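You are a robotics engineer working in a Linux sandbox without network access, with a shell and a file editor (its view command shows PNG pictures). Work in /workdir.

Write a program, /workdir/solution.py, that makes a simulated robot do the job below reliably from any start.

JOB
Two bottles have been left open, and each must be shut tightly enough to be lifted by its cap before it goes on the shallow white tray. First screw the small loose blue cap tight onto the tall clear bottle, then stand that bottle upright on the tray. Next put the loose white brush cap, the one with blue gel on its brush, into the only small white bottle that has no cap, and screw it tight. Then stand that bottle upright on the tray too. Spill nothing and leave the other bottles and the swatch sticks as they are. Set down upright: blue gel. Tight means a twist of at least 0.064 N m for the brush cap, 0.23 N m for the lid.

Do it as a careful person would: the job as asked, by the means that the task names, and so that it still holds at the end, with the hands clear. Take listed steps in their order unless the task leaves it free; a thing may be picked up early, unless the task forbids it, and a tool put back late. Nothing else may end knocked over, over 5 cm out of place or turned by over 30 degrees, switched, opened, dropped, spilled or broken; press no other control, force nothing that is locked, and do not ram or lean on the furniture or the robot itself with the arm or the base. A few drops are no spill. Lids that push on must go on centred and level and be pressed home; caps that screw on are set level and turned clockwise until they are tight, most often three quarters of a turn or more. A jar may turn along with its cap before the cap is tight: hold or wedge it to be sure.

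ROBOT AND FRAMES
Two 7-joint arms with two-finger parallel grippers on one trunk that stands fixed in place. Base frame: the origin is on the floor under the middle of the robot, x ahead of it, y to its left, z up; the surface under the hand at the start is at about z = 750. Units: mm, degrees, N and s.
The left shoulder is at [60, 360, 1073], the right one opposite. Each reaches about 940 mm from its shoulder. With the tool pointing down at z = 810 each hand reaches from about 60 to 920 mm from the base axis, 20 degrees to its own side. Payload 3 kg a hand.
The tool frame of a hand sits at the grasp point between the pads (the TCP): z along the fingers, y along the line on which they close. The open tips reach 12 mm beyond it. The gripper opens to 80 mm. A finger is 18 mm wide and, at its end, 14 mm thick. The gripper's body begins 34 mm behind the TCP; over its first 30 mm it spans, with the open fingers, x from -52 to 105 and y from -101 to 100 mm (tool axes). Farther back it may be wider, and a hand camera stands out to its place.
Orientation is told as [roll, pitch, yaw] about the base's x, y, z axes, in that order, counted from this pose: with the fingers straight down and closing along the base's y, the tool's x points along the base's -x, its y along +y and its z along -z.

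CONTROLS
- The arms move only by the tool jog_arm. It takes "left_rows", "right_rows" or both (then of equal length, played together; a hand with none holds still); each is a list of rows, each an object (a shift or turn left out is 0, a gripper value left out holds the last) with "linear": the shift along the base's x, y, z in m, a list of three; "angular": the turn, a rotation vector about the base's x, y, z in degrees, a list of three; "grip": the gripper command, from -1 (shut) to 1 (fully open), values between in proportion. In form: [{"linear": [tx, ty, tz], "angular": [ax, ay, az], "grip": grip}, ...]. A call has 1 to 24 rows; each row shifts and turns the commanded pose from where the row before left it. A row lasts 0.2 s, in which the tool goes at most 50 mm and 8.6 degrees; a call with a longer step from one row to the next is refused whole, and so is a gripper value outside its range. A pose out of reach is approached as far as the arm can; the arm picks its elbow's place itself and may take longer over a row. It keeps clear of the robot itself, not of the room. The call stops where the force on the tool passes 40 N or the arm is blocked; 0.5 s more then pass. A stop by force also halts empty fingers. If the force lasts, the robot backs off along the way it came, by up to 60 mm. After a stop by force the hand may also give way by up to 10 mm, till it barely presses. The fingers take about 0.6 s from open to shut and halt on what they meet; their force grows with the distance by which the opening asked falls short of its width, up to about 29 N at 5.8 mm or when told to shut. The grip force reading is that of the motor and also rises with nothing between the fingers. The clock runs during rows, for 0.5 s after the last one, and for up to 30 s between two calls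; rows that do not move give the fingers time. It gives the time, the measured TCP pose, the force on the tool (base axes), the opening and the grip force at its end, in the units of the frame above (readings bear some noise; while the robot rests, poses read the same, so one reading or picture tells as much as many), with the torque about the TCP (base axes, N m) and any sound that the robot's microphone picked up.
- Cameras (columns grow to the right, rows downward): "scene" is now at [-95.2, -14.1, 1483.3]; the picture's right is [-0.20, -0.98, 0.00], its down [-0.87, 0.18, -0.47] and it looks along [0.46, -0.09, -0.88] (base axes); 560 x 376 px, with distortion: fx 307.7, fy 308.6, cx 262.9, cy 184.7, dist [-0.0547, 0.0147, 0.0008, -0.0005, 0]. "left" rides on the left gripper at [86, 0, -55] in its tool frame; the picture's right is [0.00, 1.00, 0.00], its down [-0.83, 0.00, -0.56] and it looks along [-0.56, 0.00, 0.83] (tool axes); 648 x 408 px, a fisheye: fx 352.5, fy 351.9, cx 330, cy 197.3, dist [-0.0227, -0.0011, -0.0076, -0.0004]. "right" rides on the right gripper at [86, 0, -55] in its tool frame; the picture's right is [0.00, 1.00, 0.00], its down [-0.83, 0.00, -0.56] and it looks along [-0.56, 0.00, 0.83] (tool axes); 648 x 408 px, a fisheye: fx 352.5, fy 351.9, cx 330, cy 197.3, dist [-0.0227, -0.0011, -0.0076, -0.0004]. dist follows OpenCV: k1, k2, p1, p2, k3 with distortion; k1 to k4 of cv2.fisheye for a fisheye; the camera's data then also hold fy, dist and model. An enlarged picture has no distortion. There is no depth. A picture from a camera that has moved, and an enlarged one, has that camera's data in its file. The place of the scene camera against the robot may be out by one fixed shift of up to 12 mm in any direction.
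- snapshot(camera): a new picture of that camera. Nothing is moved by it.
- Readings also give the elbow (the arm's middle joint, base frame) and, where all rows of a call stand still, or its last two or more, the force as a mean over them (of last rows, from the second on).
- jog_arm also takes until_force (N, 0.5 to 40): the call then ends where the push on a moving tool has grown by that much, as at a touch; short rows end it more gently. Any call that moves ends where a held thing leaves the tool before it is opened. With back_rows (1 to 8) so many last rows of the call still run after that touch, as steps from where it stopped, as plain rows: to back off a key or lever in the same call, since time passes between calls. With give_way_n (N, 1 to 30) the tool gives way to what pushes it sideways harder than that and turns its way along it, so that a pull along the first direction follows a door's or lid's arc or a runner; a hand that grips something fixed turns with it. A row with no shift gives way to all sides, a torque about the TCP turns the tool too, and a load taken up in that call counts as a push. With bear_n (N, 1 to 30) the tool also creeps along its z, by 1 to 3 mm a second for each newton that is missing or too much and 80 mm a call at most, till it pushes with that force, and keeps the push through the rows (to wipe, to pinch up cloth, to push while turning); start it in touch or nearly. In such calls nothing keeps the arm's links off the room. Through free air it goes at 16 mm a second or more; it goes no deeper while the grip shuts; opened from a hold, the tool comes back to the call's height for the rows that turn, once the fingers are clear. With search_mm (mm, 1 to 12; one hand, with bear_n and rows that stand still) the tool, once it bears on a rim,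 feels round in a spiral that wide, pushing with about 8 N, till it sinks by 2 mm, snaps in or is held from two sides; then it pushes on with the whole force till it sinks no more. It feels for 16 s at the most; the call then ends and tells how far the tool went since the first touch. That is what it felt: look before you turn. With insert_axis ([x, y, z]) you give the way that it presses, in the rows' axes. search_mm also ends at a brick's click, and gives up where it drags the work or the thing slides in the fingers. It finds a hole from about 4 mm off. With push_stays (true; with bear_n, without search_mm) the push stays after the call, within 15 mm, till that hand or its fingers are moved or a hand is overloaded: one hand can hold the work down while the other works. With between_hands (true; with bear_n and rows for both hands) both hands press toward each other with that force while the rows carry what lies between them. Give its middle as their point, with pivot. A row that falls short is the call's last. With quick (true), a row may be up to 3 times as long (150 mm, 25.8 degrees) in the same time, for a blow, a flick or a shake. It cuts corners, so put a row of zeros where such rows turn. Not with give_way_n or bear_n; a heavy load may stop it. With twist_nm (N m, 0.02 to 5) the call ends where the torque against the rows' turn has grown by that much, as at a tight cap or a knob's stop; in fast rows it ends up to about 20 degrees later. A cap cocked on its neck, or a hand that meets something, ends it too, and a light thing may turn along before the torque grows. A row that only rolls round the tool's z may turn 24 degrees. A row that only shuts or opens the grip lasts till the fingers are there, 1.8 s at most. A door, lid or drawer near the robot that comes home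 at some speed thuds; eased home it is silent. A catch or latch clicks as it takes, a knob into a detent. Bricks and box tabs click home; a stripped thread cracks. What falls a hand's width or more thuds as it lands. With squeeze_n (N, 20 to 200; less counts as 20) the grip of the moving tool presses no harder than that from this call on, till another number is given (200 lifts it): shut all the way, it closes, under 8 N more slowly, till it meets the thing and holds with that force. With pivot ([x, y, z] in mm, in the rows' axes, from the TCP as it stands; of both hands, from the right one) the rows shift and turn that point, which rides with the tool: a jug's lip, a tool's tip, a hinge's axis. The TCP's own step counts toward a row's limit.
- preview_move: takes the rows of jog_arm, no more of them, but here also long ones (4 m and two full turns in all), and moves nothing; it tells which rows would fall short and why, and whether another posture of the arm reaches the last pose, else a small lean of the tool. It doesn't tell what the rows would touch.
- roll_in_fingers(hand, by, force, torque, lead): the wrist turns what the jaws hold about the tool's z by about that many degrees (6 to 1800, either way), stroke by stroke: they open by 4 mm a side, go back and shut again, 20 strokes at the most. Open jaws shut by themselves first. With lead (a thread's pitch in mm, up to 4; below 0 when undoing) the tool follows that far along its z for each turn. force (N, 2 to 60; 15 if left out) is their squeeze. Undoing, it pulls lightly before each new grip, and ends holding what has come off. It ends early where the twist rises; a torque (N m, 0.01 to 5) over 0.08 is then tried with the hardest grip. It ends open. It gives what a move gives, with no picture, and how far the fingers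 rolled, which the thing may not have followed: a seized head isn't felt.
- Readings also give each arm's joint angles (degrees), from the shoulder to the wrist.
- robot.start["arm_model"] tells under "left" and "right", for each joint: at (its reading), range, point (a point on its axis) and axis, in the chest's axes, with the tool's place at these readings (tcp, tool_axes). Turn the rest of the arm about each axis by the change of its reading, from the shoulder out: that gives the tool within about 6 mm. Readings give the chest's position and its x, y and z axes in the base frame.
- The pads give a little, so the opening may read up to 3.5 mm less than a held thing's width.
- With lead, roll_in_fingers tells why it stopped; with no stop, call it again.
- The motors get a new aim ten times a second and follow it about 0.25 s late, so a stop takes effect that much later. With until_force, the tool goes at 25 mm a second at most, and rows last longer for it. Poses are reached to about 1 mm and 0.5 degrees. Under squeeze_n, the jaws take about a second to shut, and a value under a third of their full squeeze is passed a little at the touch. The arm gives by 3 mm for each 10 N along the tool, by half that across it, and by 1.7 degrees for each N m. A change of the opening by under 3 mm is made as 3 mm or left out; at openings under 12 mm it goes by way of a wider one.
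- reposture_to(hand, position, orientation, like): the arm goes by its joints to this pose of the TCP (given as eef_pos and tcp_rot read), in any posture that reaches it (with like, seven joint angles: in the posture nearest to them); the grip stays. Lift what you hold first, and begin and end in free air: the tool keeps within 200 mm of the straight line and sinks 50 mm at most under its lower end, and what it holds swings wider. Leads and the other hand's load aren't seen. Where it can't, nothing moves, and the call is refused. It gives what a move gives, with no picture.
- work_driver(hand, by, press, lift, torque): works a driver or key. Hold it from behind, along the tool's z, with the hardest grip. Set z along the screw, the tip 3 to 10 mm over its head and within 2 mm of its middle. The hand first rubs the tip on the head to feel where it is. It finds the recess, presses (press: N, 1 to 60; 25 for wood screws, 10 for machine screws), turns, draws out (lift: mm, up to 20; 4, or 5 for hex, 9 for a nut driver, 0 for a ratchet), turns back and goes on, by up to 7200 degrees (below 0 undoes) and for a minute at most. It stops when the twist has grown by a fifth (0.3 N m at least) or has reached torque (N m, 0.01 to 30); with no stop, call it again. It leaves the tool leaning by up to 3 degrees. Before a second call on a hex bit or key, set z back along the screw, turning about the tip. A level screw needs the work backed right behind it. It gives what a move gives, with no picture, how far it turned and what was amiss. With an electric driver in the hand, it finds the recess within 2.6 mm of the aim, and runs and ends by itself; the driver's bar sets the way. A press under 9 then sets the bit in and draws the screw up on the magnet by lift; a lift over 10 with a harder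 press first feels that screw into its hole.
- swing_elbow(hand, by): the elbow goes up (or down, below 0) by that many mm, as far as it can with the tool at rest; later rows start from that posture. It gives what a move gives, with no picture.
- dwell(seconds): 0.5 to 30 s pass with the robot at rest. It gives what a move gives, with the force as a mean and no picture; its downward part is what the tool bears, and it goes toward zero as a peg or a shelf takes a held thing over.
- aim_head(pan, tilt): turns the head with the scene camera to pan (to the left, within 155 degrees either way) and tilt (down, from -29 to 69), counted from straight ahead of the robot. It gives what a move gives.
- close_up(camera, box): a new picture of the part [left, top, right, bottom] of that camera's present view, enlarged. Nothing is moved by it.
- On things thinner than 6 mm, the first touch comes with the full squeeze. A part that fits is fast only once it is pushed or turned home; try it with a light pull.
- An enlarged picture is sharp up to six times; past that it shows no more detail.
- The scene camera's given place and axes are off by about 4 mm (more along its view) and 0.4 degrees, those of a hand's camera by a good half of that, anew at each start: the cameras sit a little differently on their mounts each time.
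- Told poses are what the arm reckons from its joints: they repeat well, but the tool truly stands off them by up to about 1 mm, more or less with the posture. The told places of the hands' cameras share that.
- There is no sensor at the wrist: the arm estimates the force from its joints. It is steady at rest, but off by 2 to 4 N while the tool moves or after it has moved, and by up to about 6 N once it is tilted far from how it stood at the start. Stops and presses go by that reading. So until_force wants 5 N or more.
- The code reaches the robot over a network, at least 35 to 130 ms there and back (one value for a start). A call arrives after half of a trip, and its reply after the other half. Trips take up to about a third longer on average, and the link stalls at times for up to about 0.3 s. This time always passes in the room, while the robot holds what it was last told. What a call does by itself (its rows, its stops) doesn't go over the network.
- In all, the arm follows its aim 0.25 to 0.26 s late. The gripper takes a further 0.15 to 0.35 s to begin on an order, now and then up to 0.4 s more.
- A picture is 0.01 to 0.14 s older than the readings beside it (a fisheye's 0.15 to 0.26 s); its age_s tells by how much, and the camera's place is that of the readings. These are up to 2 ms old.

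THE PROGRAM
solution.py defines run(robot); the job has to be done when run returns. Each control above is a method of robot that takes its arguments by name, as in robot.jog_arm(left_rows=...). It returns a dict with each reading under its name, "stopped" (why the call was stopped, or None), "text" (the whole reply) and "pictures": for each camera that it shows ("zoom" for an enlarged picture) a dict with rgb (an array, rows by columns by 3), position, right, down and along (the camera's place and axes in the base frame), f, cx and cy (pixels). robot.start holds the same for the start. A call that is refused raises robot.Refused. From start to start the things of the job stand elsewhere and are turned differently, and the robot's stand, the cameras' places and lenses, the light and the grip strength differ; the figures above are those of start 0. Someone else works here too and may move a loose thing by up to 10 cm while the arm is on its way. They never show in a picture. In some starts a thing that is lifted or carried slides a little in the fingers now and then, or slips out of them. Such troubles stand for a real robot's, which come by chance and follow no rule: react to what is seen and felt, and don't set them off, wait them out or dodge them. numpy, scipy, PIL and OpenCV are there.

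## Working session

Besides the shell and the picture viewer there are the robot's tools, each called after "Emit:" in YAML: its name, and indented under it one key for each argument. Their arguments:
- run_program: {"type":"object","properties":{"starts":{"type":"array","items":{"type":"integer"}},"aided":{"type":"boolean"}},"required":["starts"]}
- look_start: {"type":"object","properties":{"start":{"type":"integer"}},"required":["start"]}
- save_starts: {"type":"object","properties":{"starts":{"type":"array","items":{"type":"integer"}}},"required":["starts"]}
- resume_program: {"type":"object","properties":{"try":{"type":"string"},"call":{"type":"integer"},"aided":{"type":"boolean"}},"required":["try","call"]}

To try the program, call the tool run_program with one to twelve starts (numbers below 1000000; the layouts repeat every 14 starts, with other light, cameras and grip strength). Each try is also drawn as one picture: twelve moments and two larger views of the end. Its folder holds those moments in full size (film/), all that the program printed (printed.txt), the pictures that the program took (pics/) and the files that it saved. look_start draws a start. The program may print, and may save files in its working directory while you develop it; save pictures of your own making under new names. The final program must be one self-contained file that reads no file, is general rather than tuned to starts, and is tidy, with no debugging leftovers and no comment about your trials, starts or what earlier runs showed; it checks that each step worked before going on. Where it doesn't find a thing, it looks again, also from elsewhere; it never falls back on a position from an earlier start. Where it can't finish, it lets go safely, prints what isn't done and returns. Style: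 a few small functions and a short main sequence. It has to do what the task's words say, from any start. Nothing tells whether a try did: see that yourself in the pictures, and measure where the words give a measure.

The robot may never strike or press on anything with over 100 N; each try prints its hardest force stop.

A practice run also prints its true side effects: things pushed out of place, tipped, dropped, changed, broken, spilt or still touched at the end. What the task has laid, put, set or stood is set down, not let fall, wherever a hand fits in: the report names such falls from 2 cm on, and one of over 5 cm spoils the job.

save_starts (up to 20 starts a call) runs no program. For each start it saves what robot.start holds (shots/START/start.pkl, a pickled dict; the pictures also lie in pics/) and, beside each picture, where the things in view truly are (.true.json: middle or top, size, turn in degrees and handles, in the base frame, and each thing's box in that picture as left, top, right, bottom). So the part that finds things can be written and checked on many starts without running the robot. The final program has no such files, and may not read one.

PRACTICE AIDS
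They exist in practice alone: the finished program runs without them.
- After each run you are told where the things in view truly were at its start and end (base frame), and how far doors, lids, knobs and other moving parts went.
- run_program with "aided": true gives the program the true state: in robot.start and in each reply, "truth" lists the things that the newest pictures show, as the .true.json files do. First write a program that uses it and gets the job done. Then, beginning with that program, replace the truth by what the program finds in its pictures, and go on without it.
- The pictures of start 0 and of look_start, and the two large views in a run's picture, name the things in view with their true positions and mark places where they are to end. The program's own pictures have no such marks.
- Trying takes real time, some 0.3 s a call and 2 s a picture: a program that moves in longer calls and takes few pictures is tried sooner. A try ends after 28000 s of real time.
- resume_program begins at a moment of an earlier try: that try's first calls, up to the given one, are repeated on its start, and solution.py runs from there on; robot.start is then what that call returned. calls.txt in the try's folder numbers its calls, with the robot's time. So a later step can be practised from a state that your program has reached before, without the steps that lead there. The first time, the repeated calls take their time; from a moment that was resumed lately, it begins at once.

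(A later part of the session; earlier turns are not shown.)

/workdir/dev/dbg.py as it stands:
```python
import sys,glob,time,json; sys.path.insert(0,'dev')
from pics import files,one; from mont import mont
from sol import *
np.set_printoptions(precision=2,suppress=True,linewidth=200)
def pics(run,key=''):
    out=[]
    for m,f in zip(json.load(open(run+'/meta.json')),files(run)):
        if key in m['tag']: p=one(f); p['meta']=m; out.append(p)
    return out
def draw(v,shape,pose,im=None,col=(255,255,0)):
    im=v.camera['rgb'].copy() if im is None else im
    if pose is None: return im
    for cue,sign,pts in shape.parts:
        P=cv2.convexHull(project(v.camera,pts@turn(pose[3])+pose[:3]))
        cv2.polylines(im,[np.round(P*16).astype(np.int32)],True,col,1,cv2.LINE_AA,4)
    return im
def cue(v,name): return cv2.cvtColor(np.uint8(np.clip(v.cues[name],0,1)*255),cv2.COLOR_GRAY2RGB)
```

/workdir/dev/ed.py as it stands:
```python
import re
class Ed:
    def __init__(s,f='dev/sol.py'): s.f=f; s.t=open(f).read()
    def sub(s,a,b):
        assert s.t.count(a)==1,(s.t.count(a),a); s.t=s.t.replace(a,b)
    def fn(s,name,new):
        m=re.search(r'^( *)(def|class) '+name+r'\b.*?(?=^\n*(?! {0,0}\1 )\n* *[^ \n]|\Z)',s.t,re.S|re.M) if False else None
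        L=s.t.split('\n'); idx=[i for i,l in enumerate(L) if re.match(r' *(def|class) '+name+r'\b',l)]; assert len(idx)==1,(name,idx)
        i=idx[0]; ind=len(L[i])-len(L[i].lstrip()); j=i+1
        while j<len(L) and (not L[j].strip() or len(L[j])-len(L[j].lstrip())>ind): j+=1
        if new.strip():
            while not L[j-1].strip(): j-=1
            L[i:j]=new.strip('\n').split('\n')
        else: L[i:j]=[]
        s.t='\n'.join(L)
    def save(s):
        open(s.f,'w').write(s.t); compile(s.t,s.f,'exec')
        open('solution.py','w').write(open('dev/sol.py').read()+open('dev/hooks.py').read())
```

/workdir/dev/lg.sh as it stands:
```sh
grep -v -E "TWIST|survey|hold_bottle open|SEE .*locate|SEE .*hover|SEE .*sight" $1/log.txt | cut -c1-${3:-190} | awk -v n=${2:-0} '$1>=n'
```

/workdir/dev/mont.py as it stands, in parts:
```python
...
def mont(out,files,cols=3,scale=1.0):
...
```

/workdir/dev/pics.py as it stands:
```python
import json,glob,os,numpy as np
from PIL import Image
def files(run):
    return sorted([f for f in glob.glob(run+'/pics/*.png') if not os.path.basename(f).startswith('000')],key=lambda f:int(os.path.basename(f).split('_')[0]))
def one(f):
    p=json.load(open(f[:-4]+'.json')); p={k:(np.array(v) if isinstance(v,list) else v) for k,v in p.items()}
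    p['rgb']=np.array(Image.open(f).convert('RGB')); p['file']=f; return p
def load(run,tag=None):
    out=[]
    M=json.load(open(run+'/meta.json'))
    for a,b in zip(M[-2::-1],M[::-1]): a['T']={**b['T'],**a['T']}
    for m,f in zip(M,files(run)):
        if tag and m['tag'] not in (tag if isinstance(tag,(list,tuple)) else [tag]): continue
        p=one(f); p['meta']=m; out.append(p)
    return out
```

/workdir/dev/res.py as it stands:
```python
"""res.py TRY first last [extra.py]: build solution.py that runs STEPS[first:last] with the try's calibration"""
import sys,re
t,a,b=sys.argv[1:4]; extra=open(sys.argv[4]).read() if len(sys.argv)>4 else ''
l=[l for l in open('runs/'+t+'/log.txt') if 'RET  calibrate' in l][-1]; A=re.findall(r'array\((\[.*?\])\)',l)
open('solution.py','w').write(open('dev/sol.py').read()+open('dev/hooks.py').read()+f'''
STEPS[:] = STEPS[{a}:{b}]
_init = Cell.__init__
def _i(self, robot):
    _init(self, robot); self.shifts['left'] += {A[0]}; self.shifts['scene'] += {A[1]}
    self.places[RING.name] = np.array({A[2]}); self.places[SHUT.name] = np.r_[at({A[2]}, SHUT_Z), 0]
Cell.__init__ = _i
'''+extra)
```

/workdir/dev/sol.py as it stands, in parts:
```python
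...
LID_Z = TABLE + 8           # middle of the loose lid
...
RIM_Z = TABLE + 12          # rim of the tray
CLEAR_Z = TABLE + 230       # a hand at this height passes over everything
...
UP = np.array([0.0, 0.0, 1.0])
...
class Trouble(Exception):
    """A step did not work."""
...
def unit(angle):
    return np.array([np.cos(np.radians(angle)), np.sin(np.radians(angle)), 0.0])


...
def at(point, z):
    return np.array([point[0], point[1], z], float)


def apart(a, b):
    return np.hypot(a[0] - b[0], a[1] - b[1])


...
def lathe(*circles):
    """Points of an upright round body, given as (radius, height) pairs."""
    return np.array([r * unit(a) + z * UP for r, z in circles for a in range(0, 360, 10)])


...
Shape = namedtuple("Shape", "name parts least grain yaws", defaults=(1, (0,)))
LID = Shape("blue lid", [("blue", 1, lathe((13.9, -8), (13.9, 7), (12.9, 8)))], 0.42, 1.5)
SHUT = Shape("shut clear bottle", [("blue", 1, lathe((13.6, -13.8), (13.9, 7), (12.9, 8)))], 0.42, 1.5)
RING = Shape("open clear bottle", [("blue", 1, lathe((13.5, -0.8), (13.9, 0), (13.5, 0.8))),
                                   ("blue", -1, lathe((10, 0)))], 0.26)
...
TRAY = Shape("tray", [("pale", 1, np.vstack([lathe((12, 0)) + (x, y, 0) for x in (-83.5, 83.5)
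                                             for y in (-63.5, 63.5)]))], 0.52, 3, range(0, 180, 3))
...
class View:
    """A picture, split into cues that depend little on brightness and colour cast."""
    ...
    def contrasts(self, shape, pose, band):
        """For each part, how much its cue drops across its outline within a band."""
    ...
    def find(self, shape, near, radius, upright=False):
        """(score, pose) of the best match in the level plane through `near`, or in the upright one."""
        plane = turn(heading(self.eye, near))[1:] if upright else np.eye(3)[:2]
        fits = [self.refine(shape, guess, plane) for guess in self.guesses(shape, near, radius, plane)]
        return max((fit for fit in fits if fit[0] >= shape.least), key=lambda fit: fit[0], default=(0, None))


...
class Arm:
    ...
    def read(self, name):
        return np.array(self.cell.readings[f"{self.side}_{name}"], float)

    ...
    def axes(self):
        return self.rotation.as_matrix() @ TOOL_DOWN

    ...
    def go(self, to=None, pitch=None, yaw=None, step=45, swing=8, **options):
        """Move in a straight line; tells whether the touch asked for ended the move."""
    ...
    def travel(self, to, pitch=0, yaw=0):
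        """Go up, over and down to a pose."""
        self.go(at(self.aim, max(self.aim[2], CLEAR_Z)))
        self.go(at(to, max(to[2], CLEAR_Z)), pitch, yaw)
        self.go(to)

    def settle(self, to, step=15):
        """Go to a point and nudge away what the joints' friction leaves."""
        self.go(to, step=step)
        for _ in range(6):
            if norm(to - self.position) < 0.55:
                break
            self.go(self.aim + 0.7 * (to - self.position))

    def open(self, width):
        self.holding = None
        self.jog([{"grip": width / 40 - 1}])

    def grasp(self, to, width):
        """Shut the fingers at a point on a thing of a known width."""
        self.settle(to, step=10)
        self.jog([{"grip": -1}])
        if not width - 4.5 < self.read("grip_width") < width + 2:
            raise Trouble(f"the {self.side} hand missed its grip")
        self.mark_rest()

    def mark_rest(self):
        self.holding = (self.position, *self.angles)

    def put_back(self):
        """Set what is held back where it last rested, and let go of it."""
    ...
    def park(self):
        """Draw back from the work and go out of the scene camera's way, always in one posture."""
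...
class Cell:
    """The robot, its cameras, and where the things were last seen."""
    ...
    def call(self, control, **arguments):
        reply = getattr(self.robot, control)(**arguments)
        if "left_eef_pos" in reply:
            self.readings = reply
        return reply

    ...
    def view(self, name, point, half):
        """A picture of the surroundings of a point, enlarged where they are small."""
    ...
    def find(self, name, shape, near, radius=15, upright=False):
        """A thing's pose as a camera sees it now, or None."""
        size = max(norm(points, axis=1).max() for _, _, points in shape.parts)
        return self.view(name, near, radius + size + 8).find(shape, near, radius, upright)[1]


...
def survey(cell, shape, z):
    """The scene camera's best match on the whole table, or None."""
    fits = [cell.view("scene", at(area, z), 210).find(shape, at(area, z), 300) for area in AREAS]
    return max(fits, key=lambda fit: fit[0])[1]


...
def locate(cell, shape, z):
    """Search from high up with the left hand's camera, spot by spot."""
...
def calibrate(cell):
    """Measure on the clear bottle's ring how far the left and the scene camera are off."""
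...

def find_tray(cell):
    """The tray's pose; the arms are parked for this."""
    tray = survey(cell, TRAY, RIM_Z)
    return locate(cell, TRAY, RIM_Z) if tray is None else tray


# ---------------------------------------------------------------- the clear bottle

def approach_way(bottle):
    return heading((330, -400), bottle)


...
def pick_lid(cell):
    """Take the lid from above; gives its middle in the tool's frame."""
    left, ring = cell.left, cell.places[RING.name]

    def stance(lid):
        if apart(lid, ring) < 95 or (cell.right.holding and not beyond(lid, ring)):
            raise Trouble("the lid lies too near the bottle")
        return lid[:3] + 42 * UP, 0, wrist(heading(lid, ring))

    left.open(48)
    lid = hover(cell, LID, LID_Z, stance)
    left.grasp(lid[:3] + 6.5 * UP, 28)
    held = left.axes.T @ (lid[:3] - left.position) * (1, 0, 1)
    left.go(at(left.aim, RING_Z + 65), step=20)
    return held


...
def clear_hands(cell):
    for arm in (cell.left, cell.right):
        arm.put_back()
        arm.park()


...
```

Emit:
resume_program:
  try: "021_start119"
  call: 79
  aided: true

```text
start 119: the program ran to its end; ended at 142 s after 40 calls; force stops 0; side effects: cleanser bottle is still touched; cleanser bottle/cap was dropped, not set down; picture: runs/027_start119/film.png
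truly, at the start (base frame, mm): cleanser refill bottle middle [272.0, 0.0, 824.0], turned 96.0 degrees; white swatch tray middle [336.0, -210.0, 756.0], turned -163.0 degrees; blue gel bottle middle [604.0, 211.0, 777.0], turned -4.0 degrees; remover dispenser lid middle [642.0, -175.0, 850.0], turned to 0.0 degrees (shut 0.0, open 125.0); cleanser dispenser lid middle [632.0, -75.0, 850.0], turned to 0.0 degrees (shut 0.0, open 125.0); remover dispenser middle [645.0, -175.0, 800.0], turned -90.0 degrees; cleanser dispenser middle [635.0, -75.0, 800.0], turned -90.0 degrees; glass brush dish middle [555.0, -215.0, 768.0], turned -90.0 degrees; mixer cup middle [785.0, -110.0, 816.0], slid to -0.0 (shut 0.0, open 4.0); drill switch middle [485.0, -259.0, 773.0], slid to 0.0 (shut 0.0, open 7.0); buffing block middle [545.0, -310.0, 762.0], turned -86.0 degrees; mixer switch middle [743.0, -110.0, 785.0], turned to -12.0 degrees (shut -12.0, open 12.0); nail art brush middle [597.0, -303.0, 754.0], turned -87.0 degrees; nail drill middle [485.0, -270.0, 760.0], turned -90.0 degrees; tips drawer middle [886.0, -301.0, 878.0], slid to 0.0 (shut 0.0, open 115.0); lint-free wipe middle [489.0, -141.0, 750.0], its own corners [[461.0, -106.0, 750.0], [455.0, -168.0, 751.0], [517.0, -176.0, 750.0], [523.0, -114.0, 751.0]], 100% lying open
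truly, at the end (base frame, mm): 
truly, parts that move: remover dispenser lid turns from 0 (shut) to 125 (open) degrees: 0 at the start, 0 to 0 on the way, 0 at the end; cleanser dispenser lid turns from 0 (shut) to 125 (open) degrees: 0 at the start, 0 to 0 on the way, 0 at the end; mixer cup slides from 0 (shut) to 4 (open) mm: -0 at the start, -0 to -0 on the way, -0 at the end; drill switch slides from 0 (shut) to 7 (open) mm: 0 at the start, 0 to 0 on the way, 0 at the end; mixer switch turns from -12 (shut) to 12 (open) degrees: -12 at the start, -12 to -12 on the way, -12 at the end; tips drawer slides from 0 (shut) to 115 (open) mm: 0 at the start, 0 to 0 on the way, 0 at the end
0 6 [([362.0, 329.0, 758.0], 12.0, 0)]
1 7 [([399.0, 318.0, 758.0], 28.0, 0)]
2 8 []
```

```bash
cd /workdir; ls runs/027_start119/film runs/027_start119/pics | tr '\n' ' '; python3 - <<'E'
from PIL import Image
im=Image.open('runs/027_start119/film.png'); im.crop((0,400,1280,1000)).save('dev/m1.png')
E
```

```text
runs/027_start119/film: 00_88s.png 01_91s.png 02_98s.png 03_98s.png 04_104s.png 05_110s.png 06_119s.png 07_126s.png 08_132s.png 09_132s.png 10_142s.png 11_142s.png  runs/027_start119/pics: 098_left.json 098_left.png 099_right.json 099_right.png 100_scene.json 100_scene.png 107_left.json 107_left.png 112_zoom.json 112_zoom.png 121_left.json 121_left.png 126_zoom.json 126_zoom.png 142_left.json 142_left.png 
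```

View /workdir/dev/m1.png

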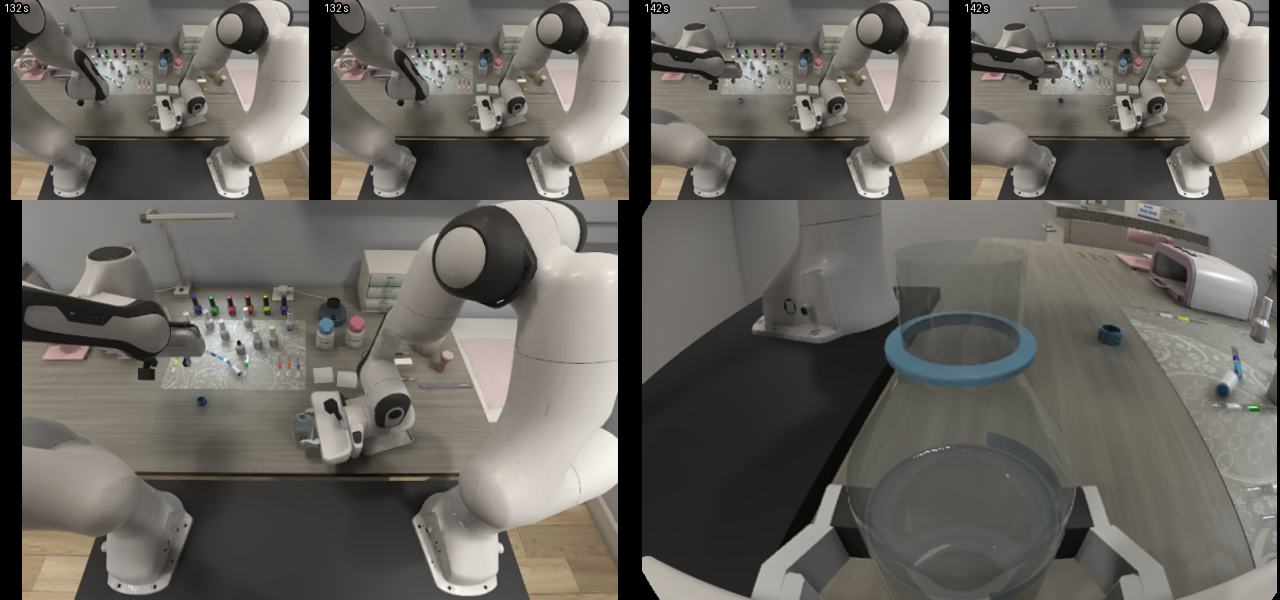

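```bash
cd /workdir; python3 - <<'E'
import sys; sys.path.insert(0,'dev')
from ed import Ed
e=Ed()
e.sub('''self.aim, self.aim_turn, self.angles = self.position, self.rotation, self.read("tcp_rot")[1:]''',
'''self.aim, self.aim_turn = self.position, self.rotation
        self.angles = np.r_[self.read("tcp_rot")[1:], 0]    # pitch, yaw, and spin about the fingers''')
e.sub("def go(self, to=None, pitch=None, yaw=None, step=45","def go(self, to=None, pitch=None, yaw=None, spin=None, step=45")
e.sub("zip(self.angles, (pitch, yaw))]","zip(self.angles, (pitch, yaw, spin))]")
e.sub('''Rotation.from_euler("yz", angles[1:], degrees=True)''','''Rotation.from_euler("zyz", angles[1:, [2, 0, 1]], degrees=True)''')
e.sub("def travel(self, to, pitch=0, yaw=0):","def travel(self, to, pitch=0, yaw=0, spin=0):")
e.sub("self.go(at(to, max(to[2], CLEAR_Z)), pitch, yaw)","self.go(at(to, max(to[2], CLEAR_Z)), pitch, yaw, spin)")
e.sub('''            point, pitch, yaw = self.holding
            if apart(self.aim, point) > 10 and self.side == "left":
                self.travel(point + 15 * UP, pitch, yaw)
''','''            point, *angles = self.holding
            if self.aim[2] > point[2] + 10:
                self.travel(point + 15 * UP, *angles)
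''')
e.sub('''def pick_lid(cell):''','''def turn_lid_over(cell):
    """Pass the lid to the right hand, which takes it from the other side and sets it back."""
    left, right, rest = cell.left, cell.right, cell.left.holding
    meeting, side = np.array([420, 0, CLEAR_Z + 70]), unit(90)
    left.park()
    right.put_back()
    right.park()
    right.open(48)
    left.travel(meeting + 50 * side, 90, 90)
    right.travel(meeting - 50 * side, 90, -90, 90)
    left.settle(meeting + 6.5 * side)
    right.grasp(meeting - 6.5 * side, 28)
    right.holding = rest
    left.open(48)
    left.go(meeting + 80 * side)
    clear_hands(cell)


def pick_lid(cell):''')
e.save()
E
cat > dev/x_flip.py <<'E'

def run(robot):
    cell = Cell(robot); left = cell.left; cell.right.mark_rest(); cell.right.angles = np.array([90, approach_way(cell.places[RING.name]) - 180, 0])
    clear_hands(cell)
    def pv(arm, pitch, yaw, spin):
        try:
            arm.travel((420, 50 if arm is left else -50, 1050), pitch, yaw, spin); print(arm.side, pitch, yaw, spin, arm.position, arm.read('joint angles'), arm.read('elbow'))
        except Trouble as t: print(arm.side, pitch, yaw, spin, t, arm.read('joint angles'))
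        arm.park()
    print([j['range'] for j in robot.start.get('arm_model', {}).get('left', {}).get('joints', [])])
    pv(left, 90, 90, 0); pv(left, -90, -90, 0); pv(left, -90, -90, 90); pv(cell.right, 90, -90, 90); pv(cell.right, 90, -90, 0)
E
python3 dev/res.py 021_start119 5 6 dev/x_flip.py; tail -1 runs/027_start119/calls.txt
```

```text
119 141.9 s snapshot
```

Emit:
resume_program:
  try: "027_start119"
  call: 119
  aided: true

```text
start 119: the program ran to its end; ended at 218 s after 45 calls; force stops 0; side effects: cleanser bottle/cap was dropped, not set down; picture: runs/028_start119/film.png
truly, at the start (base frame, mm): cleanser refill bottle middle [272.0, 0.0, 824.0], turned 96.0 degrees; white swatch tray middle [336.0, -210.0, 756.0], turned -163.0 degrees; blue gel bottle middle [604.0, 211.0, 777.0], turned -4.0 degrees; remover dispenser lid middle [642.0, -175.0, 850.0], turned to 0.0 degrees (shut 0.0, open 125.0); cleanser dispenser lid middle [632.0, -75.0, 850.0], turned to 0.0 degrees (shut 0.0, open 125.0); remover dispenser middle [645.0, -175.0, 800.0], turned -90.0 degrees; cleanser dispenser middle [635.0, -75.0, 800.0], turned -90.0 degrees; glass brush dish middle [555.0, -215.0, 768.0], turned -90.0 degrees; mixer cup middle [785.0, -110.0, 816.0], slid to -0.0 (shut 0.0, open 4.0); drill switch middle [485.0, -259.0, 773.0], slid to 0.0 (shut 0.0, open 7.0); buffing block middle [545.0, -310.0, 762.0], turned -86.0 degrees; mixer switch middle [743.0, -110.0, 785.0], turned to -12.0 degrees (shut -12.0, open 12.0); nail art brush middle [597.0, -303.0, 754.0], turned -87.0 degrees; nail drill middle [485.0, -270.0, 760.0], turned -90.0 degrees; tips drawer middle [886.0, -301.0, 878.0], slid to 0.0 (shut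 0.0, open 115.0); lint-free wipe middle [489.0, -141.0, 750.0], its own corners [[461.0, -106.0, 750.0], [455.0, -168.0, 751.0], [517.0, -176.0, 750.0], [523.0, -114.0, 751.0]], 100% lying open
truly, at the end (base frame, mm): 
truly, parts that move: remover dispenser lid turns from 0 (shut) to 125 (open) degrees: 0 at the start, 0 to 0 on the way, 0 at the end; cleanser dispenser lid turns from 0 (shut) to 125 (open) degrees: 0 at the start, 0 to 0 on the way, 0 at the end; mixer cup slides from 0 (shut) to 4 (open) mm: -0 at the start, -0 to -0 on the way, -0 at the end; drill switch slides from 0 (shut) to 7 (open) mm: 0 at the start, 0 to 0 on the way, 0 at the end; mixer switch turns from -12 (shut) to 12 (open) degrees: -12 at the start, -12 to -12 on the way, -12 at the end; tips drawer slides from 0 (shut) to 115 (open) mm: 0 at the start, 0 to 0 on the way, 0 at the end; sixty second button slides from 0 (shut) to 2 (open) mm: -0 at the start, -0 to -0 on the way, -0 at the end; thirty second button slides from 0 (shut) to 2 (open) mm: -0 at the start, -0 to -0 on the way, -0 at the end
[]
left 90 90 0 [ 420.2   50.4 1049.3] [ 36.1  -6.7 -17.8 152.3 104.2  78.   32. ] [ 108.   356.  1396.1]
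left -90 -90 0 [ 420.3   49.8 1049.5] [ 107.3  -97.8 -102.5  157.1  -43.7    5.6  -60.9] [ 229.   633.1 1013.1]
left -90 -90 90 [ 419.7   49.5 1050.3] [107.3 -94.8 -99.7 158.8 -28.1   3.7  17.1] [ 231.1  635.  1033. ]
right 90 -90 90 [ 419.9  -50.5 1049.2] [ 16.7  -6.5   1.4 152.5 105.   80.  -57.2] [ 104.1 -345.  1396. ]
right 90 -90 0 [ 419.7  -49.8 1048.9] [ 11.1  -6.4   7.1 152.5 105.5  80.8  32.7] [ 103.  -340.9 1396.1]
```

```bash
cd /workdir; cat > dev/x_flip.py <<'E'

def run(robot):
    cell = Cell(robot); left = cell.left
    clear_hands(cell)
    if RING.name not in cell.places: calibrate(cell)
    for k in range(2):
        locate(cell, LID, LID_Z); pick_lid(cell); turn_lid_over(cell)
    locate(cell, LID, LID_Z)
E
python3 dev/res.py 021_start119 5 6 dev/x_flip.py; tail -1 runs/028_start119/calls.txt
```

```text
164 217.6 s jog_arm
```

Emit:
resume_program:
  try: "028_start119"
  call: 164
  aided: true

```text
start 119: the program crashed; ended at 299 s after 66 calls; force stops 0; side effects: cleanser bottle/cap is still touched; cleanser bottle/cap was dropped, not set down; picture: runs/029_start119/film.png
truly, at the start (base frame, mm): cleanser refill bottle middle [272.0, 0.0, 824.0], turned 96.0 degrees; white swatch tray middle [336.0, -210.0, 756.0], turned -163.0 degrees; blue gel bottle middle [604.0, 211.0, 777.0], turned -4.0 degrees; remover dispenser lid middle [642.0, -175.0, 850.0], turned to 0.0 degrees (shut 0.0, open 125.0); cleanser dispenser lid middle [632.0, -75.0, 850.0], turned to 0.0 degrees (shut 0.0, open 125.0); remover dispenser middle [645.0, -175.0, 800.0], turned -90.0 degrees; cleanser dispenser middle [635.0, -75.0, 800.0], turned -90.0 degrees; glass brush dish middle [555.0, -215.0, 768.0], turned -90.0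 degrees; mixer cup middle [785.0, -110.0, 816.0], slid to -0.0 (shut 0.0, open 4.0); drill switch middle [485.0, -259.0, 773.0], slid to 0.0 (shut 0.0, open 7.0); buffing block middle [545.0, -310.0, 762.0], turned -86.0 degrees; mixer switch middle [743.0, -110.0, 785.0], turned to -12.0 degrees (shut -12.0, open 12.0); nail art brush middle [597.0, -303.0, 754.0], turned -87.0 degrees; nail drill middle [485.0, -270.0, 760.0], turned -90.0 degrees; tips drawer middle [886.0, -301.0, 878.0], slid to 0.0 (shut 0.0, open 115.0); lint-free wipe middle [489.0, -141.0, 750.0], its own corners [[461.0, -106.0, 750.0], [455.0, -168.0, 751.0], [517.0, -176.0, 750.0], [523.0, -114.0, 751.0]], 100% lying open
truly, at the end (base frame, mm): cleanser refill bottle middle [272.0, 0.0, 824.0], turned 96.0 degrees; white swatch tray middle [336.0, -210.0, 756.0], turned -163.0 degrees; blue gel bottle middle [604.0, 211.0, 777.0], turned -4.0 degrees; lid middle [403.0, 257.0, 985.0], turned 19.0 degrees; brush cap middle [528.0, 226.0, 760.0], turned -47.0 degrees; green swatch stick middle [531.0, 187.0, 753.0], turned -177.0 degrees; blue swatch stick middle [586.0, 292.0, 753.0], turned -119.0 degrees; brush cap middle [631.0, 154.0, 793.0], turned -117.0 degrees; flowered work mat middle [608.0, 220.0, 751.0], turned -90.0 degrees; pink swatch stick middle [528.0, 78.0, 753.0], turned -179.0 degrees; yellow swatch stick middle [545.0, 426.0, 753.0], turned 179.0 degrees; brush cap middle [675.0, 276.0, 793.0], turned -102.0 degrees; green gel bottle middle [631.0, 154.0, 777.0], turned -117.0 degrees; thirty second button middle [625.0, 631.0, 843.0], slid to -0.0 (shut 0.0, open 2.0); brush cap middle [644.0, 101.0, 793.0], turned -50.0 degrees; orange swatch stick middle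 [532.0, 47.0, 753.0], turned 178.0 degrees
truly, parts that move: remover dispenser lid turns from 0 (shut) to 125 (open) degrees: 0 at the start, 0 to 0 on the way, 0 at the end; cleanser dispenser lid turns from 0 (shut) to 125 (open) degrees: 0 at the start, 0 to 0 on the way, 0 at the end; mixer cup slides from 0 (shut) to 4 (open) mm: -0 at the start, -0 to -0 on the way, -0 at the end; drill switch slides from 0 (shut) to 7 (open) mm: 0 at the start, 0 to 0 on the way, 0 at the end; mixer switch turns from -12 (shut) to 12 (open) degrees: -12 at the start, -12 to -12 on the way, -12 at the end; tips drawer slides from 0 (shut) to 115 (open) mm: 0 at the start, 0 to 0 on the way, 0 at the end; sixty second button slides from 0 (shut) to 2 (open) mm: -0 at the start, -0 to -0 on the way, -0 at the end; thirty second button slides from 0 (shut) to 2 (open) mm: -0 at the start, -0 to -0 on the way, -0 at the end
Traceback (most recent call last):
  File "solution.py", line 830, in run
    locate(cell, LID, LID_Z); pick_lid(cell); turn_lid_over(cell)
                                              ~~~~~~~~~~~~~^^^^^^
  File "solution.py", line 496, in turn_lid_over
    clear_hands(cell)
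    ~~~~~~~~~~~^^^^^^
  File "solution.py", line 729, in clear_hands
    arm.put_back()
    ~~~~~~~~~~~~^^
  File "solution.py", line 278, in put_back
    self.travel(point + 15 * UP, *angles)
    ~~~~~~~~~~~^^^^^^^^^^^^^^^^^^^^^^^^^^
  File "solution.py", line 247, in travel
    self.go(at(to, max(to[2], CLEAR_Z)), pitch, yaw, spin)
    ~~~~~~~^^^^^^^^^^^^^^^^^^^^^^^^^^^^^^^^^^^^^^^^^^^^^^^
  File "solution.py", line 238, in go
    raise Trouble(f"the {self.side} arm does not reach {to.round()}")
<run_path>.Trouble: the right arm does not reach [400. 304. 980.]
```

```bash
cd /workdir; grep -v survey runs/029_start119/log.txt | cut -c1-170; python3 - <<'E'
import sys; sys.path.insert(0,'/workdir/dev')
from dbg import *
P=pics('runs/029_start119','hover')+pics('runs/021_start114','pick_lid/hover')+pics('runs/021_start120','pick_lid/hover')
mont('dev/m1.png',[p['rgb'] for p in P],4,0.5)
E
```

```text
20 231.7 SEE  locate blue lid 0.68 [400.5 302.6 758.    0. ] 
21 231.7 SEE  locate blue lid 0.72 [401.  303.3 758.    0. ] 
26 240.6 SEE  pick_lid/hover blue lid 0.75 [399.6 303.4 758.    0. ] 
34 249.2 GRIP pick_lid [399.7 303.5 764.7] 26.5 27.7
35 251.9 RET  pick_lid [-0.1 -0.   6.7] 
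58 283.3 GRIP turn_lid_over [ 420.3   -6.2 1050.8] 27.0 28.2
66 298.9 TROUBLE clear_hands/put_back/travel the right arm does not reach [400. 304. 980.]
```

View /workdir/dev/m1.png

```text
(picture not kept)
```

```bash
cd /workdir; python3 - <<'E'
import sys; sys.path.insert(0,'dev')
from ed import Ed
e=Ed()
e.sub('''SHUT = Shape(''','''HOLLOW = Shape("lid's hollow", [("light", -1, lathe((11.7, 8)))], 0.35)
SHUT = Shape(''')
e.fn('find_tray','''
def find_tray(cell):
    """The tray's pose; the arms are parked for this."""
    tray = survey(cell, TRAY, RIM_Z)
    cell.places[TRAY.name] = locate(cell, TRAY, RIM_Z) if tray is None else tray
    return cell.places[TRAY.name]
''')
e.fn('turn_lid_over','''
def turn_lid_over(cell):
    """Pass the lid to the right hand, which takes it from the other side and sets it beside the bottle."""
    left, right, tray = cell.left, cell.right, cell.places[TRAY.name]
    spot = at((tray[0], max(tray[1], cell.places[RING.name][1]) + 190), LID_Z + 6.5)
    meeting, side = np.array([420, 0, CLEAR_Z + 70]), unit(90)
    left.park()
    right.put_back()
    right.park()
    right.open(48)
    left.travel(meeting + 50 * side, 90, 90)
    right.travel(meeting - 50 * side, 90, -90, 90)
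    left.settle(meeting + 6.5 * side)
    right.grasp(meeting - 6.5 * side, 28)
    right.holding = (spot, 0, 0, 0)
    left.open(48)
    left.go(meeting + 80 * side)
    clear_hands(cell)
''')
e.sub('''    left.grasp(lid[:3] + 6.5 * UP, 28)
    held = left.axes.T @ (lid[:3] - left.position) * (1, 0, 1)
''','''    hollow = cell.view("left", lid, 35).contrasts(HOLLOW, lid, 1.3)[0]
    left.grasp(lid[:3] + 6.5 * UP, 28)
    if hollow > HOLLOW.least:
        turn_lid_over(cell)
        raise Trouble("the lid had to be turned over first")
    held = left.axes.T @ (lid[:3] - left.position) * (1, 0, 1)
''')
e.save()
from dbg import *
import re
out=[]
for r in ['runs/029_start119']+sorted(glob.glob('runs/019_*')+glob.glob('runs/02[01]_*')):
    p=pics(r,'pick_lid/hover')[-1]; v=View(p,np.zeros(3))
    l=[l for l in open(r+'/log.txt') if 'pick_lid/hover blue' in l][-1]; near=np.array([float(x) for x in l.split('[')[1].split(']')[0].split()])
    s,lid=v.find(LID,near,15); out.append(v.contrasts(HOLLOW,lid,1.3)[0])
print(np.round(out,2))
E
python3 dev/res.py 021_start119 5 6 dev/x_flip.py
```

```text
[ 0.88  0.02  0.05  0.07  0.06  0.04  0.04  0.06  0.05  0.06  0.06  0.05  0.03  0.05  0.03  0.04  0.02  0.06  0.11  0.09  0.05  0.06  0.09  0.05 -0.02  0.02  0.08]
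```

```bash
cd /workdir; python3 dev/res.py 021_start119 0 2
```

```text
(no output)
```

Emit:
resume_program:
  try: "028_start119"
  call: 164
  aided: true

```text
start 119: the program ran to its end; ended at 549 s after 280 calls; force stops 0; side effects: cleanser bottle/cap was dropped, not set down; picture: runs/030_start119/film.png
truly, at the start (base frame, mm): cleanser refill bottle middle [272.0, 0.0, 824.0], turned 96.0 degrees; white swatch tray middle [336.0, -210.0, 756.0], turned -163.0 degrees; blue gel bottle middle [604.0, 211.0, 777.0], turned -4.0 degrees; remover dispenser lid middle [642.0, -175.0, 850.0], turned to 0.0 degrees (shut 0.0, open 125.0); cleanser dispenser lid middle [632.0, -75.0, 850.0], turned to 0.0 degrees (shut 0.0, open 125.0); remover dispenser middle [645.0, -175.0, 800.0], turned -90.0 degrees; cleanser dispenser middle [635.0, -75.0, 800.0], turned -90.0 degrees; glass brush dish middle [555.0, -215.0, 768.0], turned -90.0 degrees; mixer cup middle [785.0, -110.0, 816.0], slid to -0.0 (shut 0.0, open 4.0); drill switch middle [485.0, -259.0, 773.0], slid to 0.0 (shut 0.0, open 7.0); buffing block middle [545.0, -310.0, 762.0], turned -86.0 degrees; mixer switch middle [743.0, -110.0, 785.0], turned to -12.0 degrees (shut -12.0, open 12.0); nail art brush middle [597.0, -303.0, 754.0], turned -87.0 degrees; nail drill middle [485.0, -270.0, 760.0], turned -90.0 degrees; tips drawer middle [886.0, -301.0, 878.0], slid to 0.0 (shut 0.0, open 115.0); lint-free wipe middle [489.0, -141.0, 750.0], its own corners [[461.0, -106.0, 750.0], [455.0, -168.0, 751.0], [517.0, -176.0, 750.0], [523.0, -114.0, 751.0]], 100% lying open
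truly, at the end (base frame, mm): cleanser refill bottle middle [283.0, -8.0, 824.0], turned 91.0 degrees; white swatch tray middle [336.0, -210.0, 756.0], turned -163.0 degrees; blue gel bottle middle [604.0, 211.0, 777.0], turned -4.0 degrees; dusting brush middle [530.0, -450.0, 787.0], turned -90.0 degrees; thirty second button middle [625.0, 631.0, 843.0], slid to -0.0 (shut 0.0, open 2.0); emery board middle [465.0, -455.0, 752.0], turned -89.0 degrees; yellow swatch stick middle [545.0, 426.0, 753.0], turned 179.0 degrees; brush pot middle [615.0, -425.0, 793.0], turned -90.0 degrees; drill bit middle [485.0, -355.0, 760.0], turned to -0.0 degrees (shut 0.0, open 360.0); gel curing lamp middle [680.0, 595.0, 796.0], turned -90.0 degrees; curing lamp tray middle [657.0, 595.0, 762.0], slid to 0.0 (shut 0.0, open 125.0); brush cap middle [715.0, 405.0, 793.0], turned -102.0 degrees; buffing block middle [545.0, -310.0, 762.0], turned -86.0 degrees; blue swatch stick middle [586.0, 292.0, 753.0], turned -119.0 degrees; brush cap middle [675.0, 276.0, 793.0], turned -102.0 degrees; drill switch middle [485.0, -259.0, 773.0], slid to 0.0 (shut 0.0, open 7.0)
truly, parts that move: remover dispenser lid turns from 0 (shut) to 125 (open) degrees: 0 at the start, 0 to 0 on the way, 0 at the end; cleanser dispenser lid turns from 0 (shut) to 125 (open) degrees: 0 at the start, 0 to 0 on the way, 0 at the end; mixer cup slides from 0 (shut) to 4 (open) mm: -0 at the start, -0 to -0 on the way, -0 at the end; drill switch slides from 0 (shut) to 7 (open) mm: 0 at the start, 0 to 0 on the way, 0 at the end; mixer switch turns from -12 (shut) to 12 (open) degrees: -12 at the start, -12 to -12 on the way, -12 at the end; tips drawer slides from 0 (shut) to 115 (open) mm: 0 at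 the start, 0 to 0 on the way, 0 at the end; drill bit turns from 0 (shut) to 360 (open) degrees: -0 at the start, -0 to -0 on the way, -0 at the end; thirty second button slides from 0 (shut) to 2 (open) mm: -0 at the start, -0 to -0 on the way, -0 at the end
Could not put the lid on the clear bottle: the lid had to be turned over first.
Both bottles are shut and on the tray.
```

```bash
cd /workdir; sh dev/lg.sh runs/030_start119 0 160
```

```text
34 251.2 SEE  put_lid_on/calibrate open clear bottle 0.54 [273.1  -1.6 881.    0. ] | bottle [272.0, 0.0, 824.0] y96 t0
34 251.2 RET  calibrate None (array([ 0. , -1.5, -0.9]), array([-12.4,   1.3,   0. ]), array([273.2,  -1.2, 881. ,   0. ]), '| bottle [272.0, 0.0, 824.0] y96 t0
64 285.0 GRIP put_lid_on/hold_bottle [273.5  -1.3 820.7] 54.0 27.6
72 296.6 GRIP put_lid_on/pick_lid [399.8 303.5 763.8] 26.8 28.0
94 334.8 GRIP put_lid_on/pick_lid/turn_lid_over [ 419.5   -6.3 1050.9] 27.0 28.7
104 352.3 TOUCH turn_lid_over/clear_hands/put_back False [429.3, 498.9, 1080.1] [-3.1, 0.5, 0.0] | lid [339.0, 190.0, 758.0] y116 t0
110 362.5 TROUBLE put_lid_on/pick_lid the lid had to be turned over first
140 395.5 SEE  put_lid_on/calibrate open clear bottle 0.55 [273.5  -1.1 881.    0. ] | bottle [273.0, 0.0, 824.0] y96 t0
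140 395.5 RET  calibrate None (array([-0.2, -1.6, -0.6]), array([-12.5,   1.1,   0. ]), array([273.4,  -1.3, 881. ,   0. ]), '| bottle [273.0, 0.0, 824.0] y96 t
167 425.6 GRIP put_lid_on/hold_bottle [273.1  -1.7 821.1] 54.0 27.5
177 439.2 GRIP put_lid_on/pick_lid [339.4 188.7 764.2] 26.8 28.2
178 441.8 RET  pick_lid [ 0.2 -0.   6.2] 
184 449.2 SEE  put_lid_on/seat_lid open clear bottle 0.50 [273.7  -1.5 881.    0. ] | bottle [273.0, -1.0, 824.0] y96 t0
186 452.4 TOUCH put_lid_on/seat_lid True [273.4, -1.7, 911.6] [-3.3, 0.4, 1.1] | lid [273.0, -2.0, 906.0] y-85 t0
187 452.4 SEE  put_lid_on/seat_lid/seated blue lid 0.62 [274.4  -2.7 905.2   0. ] | lid [273.0, -3.0, 906.0] y-85 t0
188 457.8 TEXT jog_arm put_lid_on/seat_lid ['the left tool went since the first touch: [-0.2, 2.4, -9.3]', 'stopped in row 1 (left hand): it sank and bears agai
188 457.8 SEARCH [273.3, 0.3, 902.2] [-2.6, 0.5, -0.6] stopped in row 1 (left hand): it sank and bears again, or is held from two sides; the commanded pose is n
189 457.8 SEE  put_lid_on/seat_lid/seated blue lid 0.56 [274.3  -0.7 895.8   0. ] | lid [273.0, -1.0, 897.0] y-85 t0
241 505.3 SEE  tighten_lid/regrasp_lid shut clear bottle 0.74 [273.2  -2.1 895.    0. ] | lid [273.0, -1.0, 894.0] y83 t0
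243 509.1 GRIP tighten_lid/regrasp_lid [273.2  -1.9 900.8] 27.0 27.8
```

```bash
cd /workdir; grep TWIST runs/030_start119/log.txt | tail -7 | cut -c1-160; tail -16 runs/030_start119/calls.txt | tr '\n' ';'; echo; for r in runs/02[01]_*; do python3 - $r <<'E'
import sys,re
L=open(sys.argv[1]+'/log.txt').read().split('\n')
a=[l for l in L if 'TWIST' in l][-1].split('| lid')[1][:60]; b=[l for l in L if 'place_clear_bottle/pinpoint' in l][0].split('| lid')[1]
print(sys.argv[1][5:],a,'->',b)
E
done
```

```text
256 519.7 TWIST -32.1 900.4 -0.15 0.43 | lid [273.0, -2.0, 894.0] y31 t0 | bottle [273.0, -2.0, 824.0] y96 t0
257 520.5 TWIST -35.8 900.3 0.01 0.34 | lid [273.0, -2.0, 894.0] y28 t0 | bottle [273.0, -2.0, 824.0] y96 t0
258 521.4 TWIST -39.8 900.3 0.11 0.21 | lid [273.0, -2.0, 894.0] y24 t0 | bottle [273.0, -2.0, 824.0] y96 t0
259 522.2 TWIST -43.8 900.2 0.14 0.21 | lid [273.0, -2.0, 894.0] y20 t0 | bottle [273.0, -2.0, 824.0] y96 t0
260 523.0 TWIST -47.5 900.2 0.34 0.16 | lid [273.0, -2.0, 894.0] y16 t0 | bottle [273.0, -1.0, 824.0] y96 t0
261 523.8 TWIST -51.3 900.2 0.29 0.1 | lid [273.0, -2.0, 894.0] y12 t0 | bottle [273.0, -1.0, 824.0] y96 t0
262 524.6 TWIST -55.2 900.1 0.37 0.11 | lid [273.0, -2.0, 894.0] y8 t0 | bottle [273.0, -1.0, 824.0] y96 t0
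429 528.5 s jog_arm;430 531.5 s jog_arm;431 532.3 s jog_arm;432 533.5 s jog_arm;433 535.3 s jog_arm;434 536.8 s jog_arm;435 540.6 s jog_arm;436 541.4 s jog_arm;437 542.6 s jog_arm;438 543.4 s jog_arm;439 544.2 s jog_arm;440 545.0 s jog_arm;441 546.0 s jog_arm;442 546.9 s jog_arm;443 547.7 s jog_arm;444 548.5 s jog_arm;
020_start106  [381.0, -26.0, 894.0] y125 t1 | bottle [380.0, -26.0, 824.0 ->  [381.0, -27.0, 893.0] y127 t0
020_start107  [383.0, -41.0, 894.0] y145 t0 | bottle [383.0, -41.0, 824.0 ->  [382.0, -39.0, 893.0] y147 t0
020_start108  [422.0, 64.0, 894.0] y112 t0 | bottle [422.0, 64.0, 824.0]  ->  [421.0, 64.0, 894.0] y113 t0
020_start109  [445.0, 40.0, 894.0] y105 t0 | bottle [445.0, 40.0, 824.0]  ->  [440.0, 41.0, 893.0] y103 t0
020_start110  [360.0, 4.0, 894.0] y143 t0 | bottle [360.0, 4.0, 824.0] y- ->  [360.0, 5.0, 894.0] y144 t0
020_start111  [512.0, -15.0, 894.0] y107 t0 | bottle [512.0, -15.0, 824.0 ->  [512.0, -16.0, 894.0] y108 t0
020_start112  [377.0, 74.0, 894.0] y151 t0 | bottle [376.0, 74.0, 824.0]  ->  [376.0, 72.0, 893.0] y152 t0
020_start113  [454.0, 16.0, 894.0] y115 t0 | bottle [454.0, 16.0, 824.0]  ->  [453.0, 17.0, 894.0] y116 t0
021_start107  [382.0, -39.0, 894.0] y146 t0 | bottle [382.0, -39.0, 824.0 ->  [382.0, -39.0, 893.0] y148 t0
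021_start114  [355.0, -28.0, 893.0] y138 t0 | bottle [355.0, -28.0, 824.0 ->  [355.0, -28.0, 893.0] y139 t0
021_start115  [415.0, 44.0, 894.0] y112 t0 | bottle [415.0, 44.0, 824.0]  ->  [415.0, 45.0, 893.0] y114 t0
021_start116  [383.0, -50.0, 894.0] y135 t0 | bottle [383.0, -49.0, 824.0 ->  [390.0, -51.0, 894.0] y132 t0
021_start117  [422.0, 33.0, 894.0] y116 t0 | bottle [422.0, 33.0, 824.0]  ->  [422.0, 33.0, 894.0] y118 t0
021_start118  [283.0, 75.0, 894.0] y148 t0 | bottle [283.0, 75.0, 824.0]  ->  [283.0, 74.0, 894.0] y149 t0
021_start119  [274.0, -1.0, 894.0] y150 t0 | bottle [274.0, -1.0, 824.0]  ->  [273.0, -1.0, 893.0] y152 t0
021_start120  [381.0, -27.0, 894.0] y128 t0 | bottle [380.0, -27.0, 824.0 ->  [381.0, -28.0, 893.0] y129 t0
021_start121  [382.0, -42.0, 894.0] y147 t1 | bottle [383.0, -41.0, 824.0 ->  [382.0, -39.0, 893.0] y149 t0
021_start122  [423.0, 64.0, 894.0] y113 t0 | bottle [423.0, 64.0, 824.0]  ->  [422.0, 64.0, 894.0] y114 t0
021_start123  [446.0, 41.0, 893.0] y105 t0 | bottle [446.0, 41.0, 824.0]  ->  [446.0, 41.0, 893.0] y107 t0
021_start124  [363.0, 4.0, 894.0] y142 t0 | bottle [363.0, 4.0, 824.0] y- ->  [362.0, 5.0, 894.0] y143 t0
```

```bash
cd /workdir; sed -n 424,440p runs/030_start119/calls.txt | tr '\n' ';'; cat > dev/x_rel.py <<'E'

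def run(robot):
    cell = Cell(robot); left, right = cell.left, cell.right
    right.angles = np.array([90, approach_way(cell.places[RING.name]) - 180, 0]); right.mark_rest(); left.mark_rest()
    def show(tag):
        T = cell.call('snapshot', camera='scene')['truth']
        print(tag, right.position, right.read('grip_width'), right.read('ft_force'), [(t['name'][:5], t['centre'], t['yaw'], t['tilt']) for t in T if t['name'] in ('lid', 'cleanser refill bottle')])
    show('start'); left.put_back(); show('left open'); left.park(); show('left parked'); right.put_back(); show('right open')
    for _ in range(3): right.go(right.aim - right.axes[:, 2] * 20, step=20); show('back')
E
python3 dev/res.py 030_start119 5 6 dev/x_rel.py
```

```text
424 523.0 s jog_arm;425 523.8 s jog_arm;426 524.6 s jog_arm;427 526.5 s jog_arm;428 527.7 s jog_arm;429 528.5 s jog_arm;430 531.5 s jog_arm;431 532.3 s jog_arm;432 533.5 s jog_arm;433 535.3 s jog_arm;434 536.8 s jog_arm;435 540.6 s jog_arm;436 541.4 s jog_arm;437 542.6 s jog_arm;438 543.4 s jog_arm;439 544.2 s jog_arm;440 545.0 s jog_arm;
```

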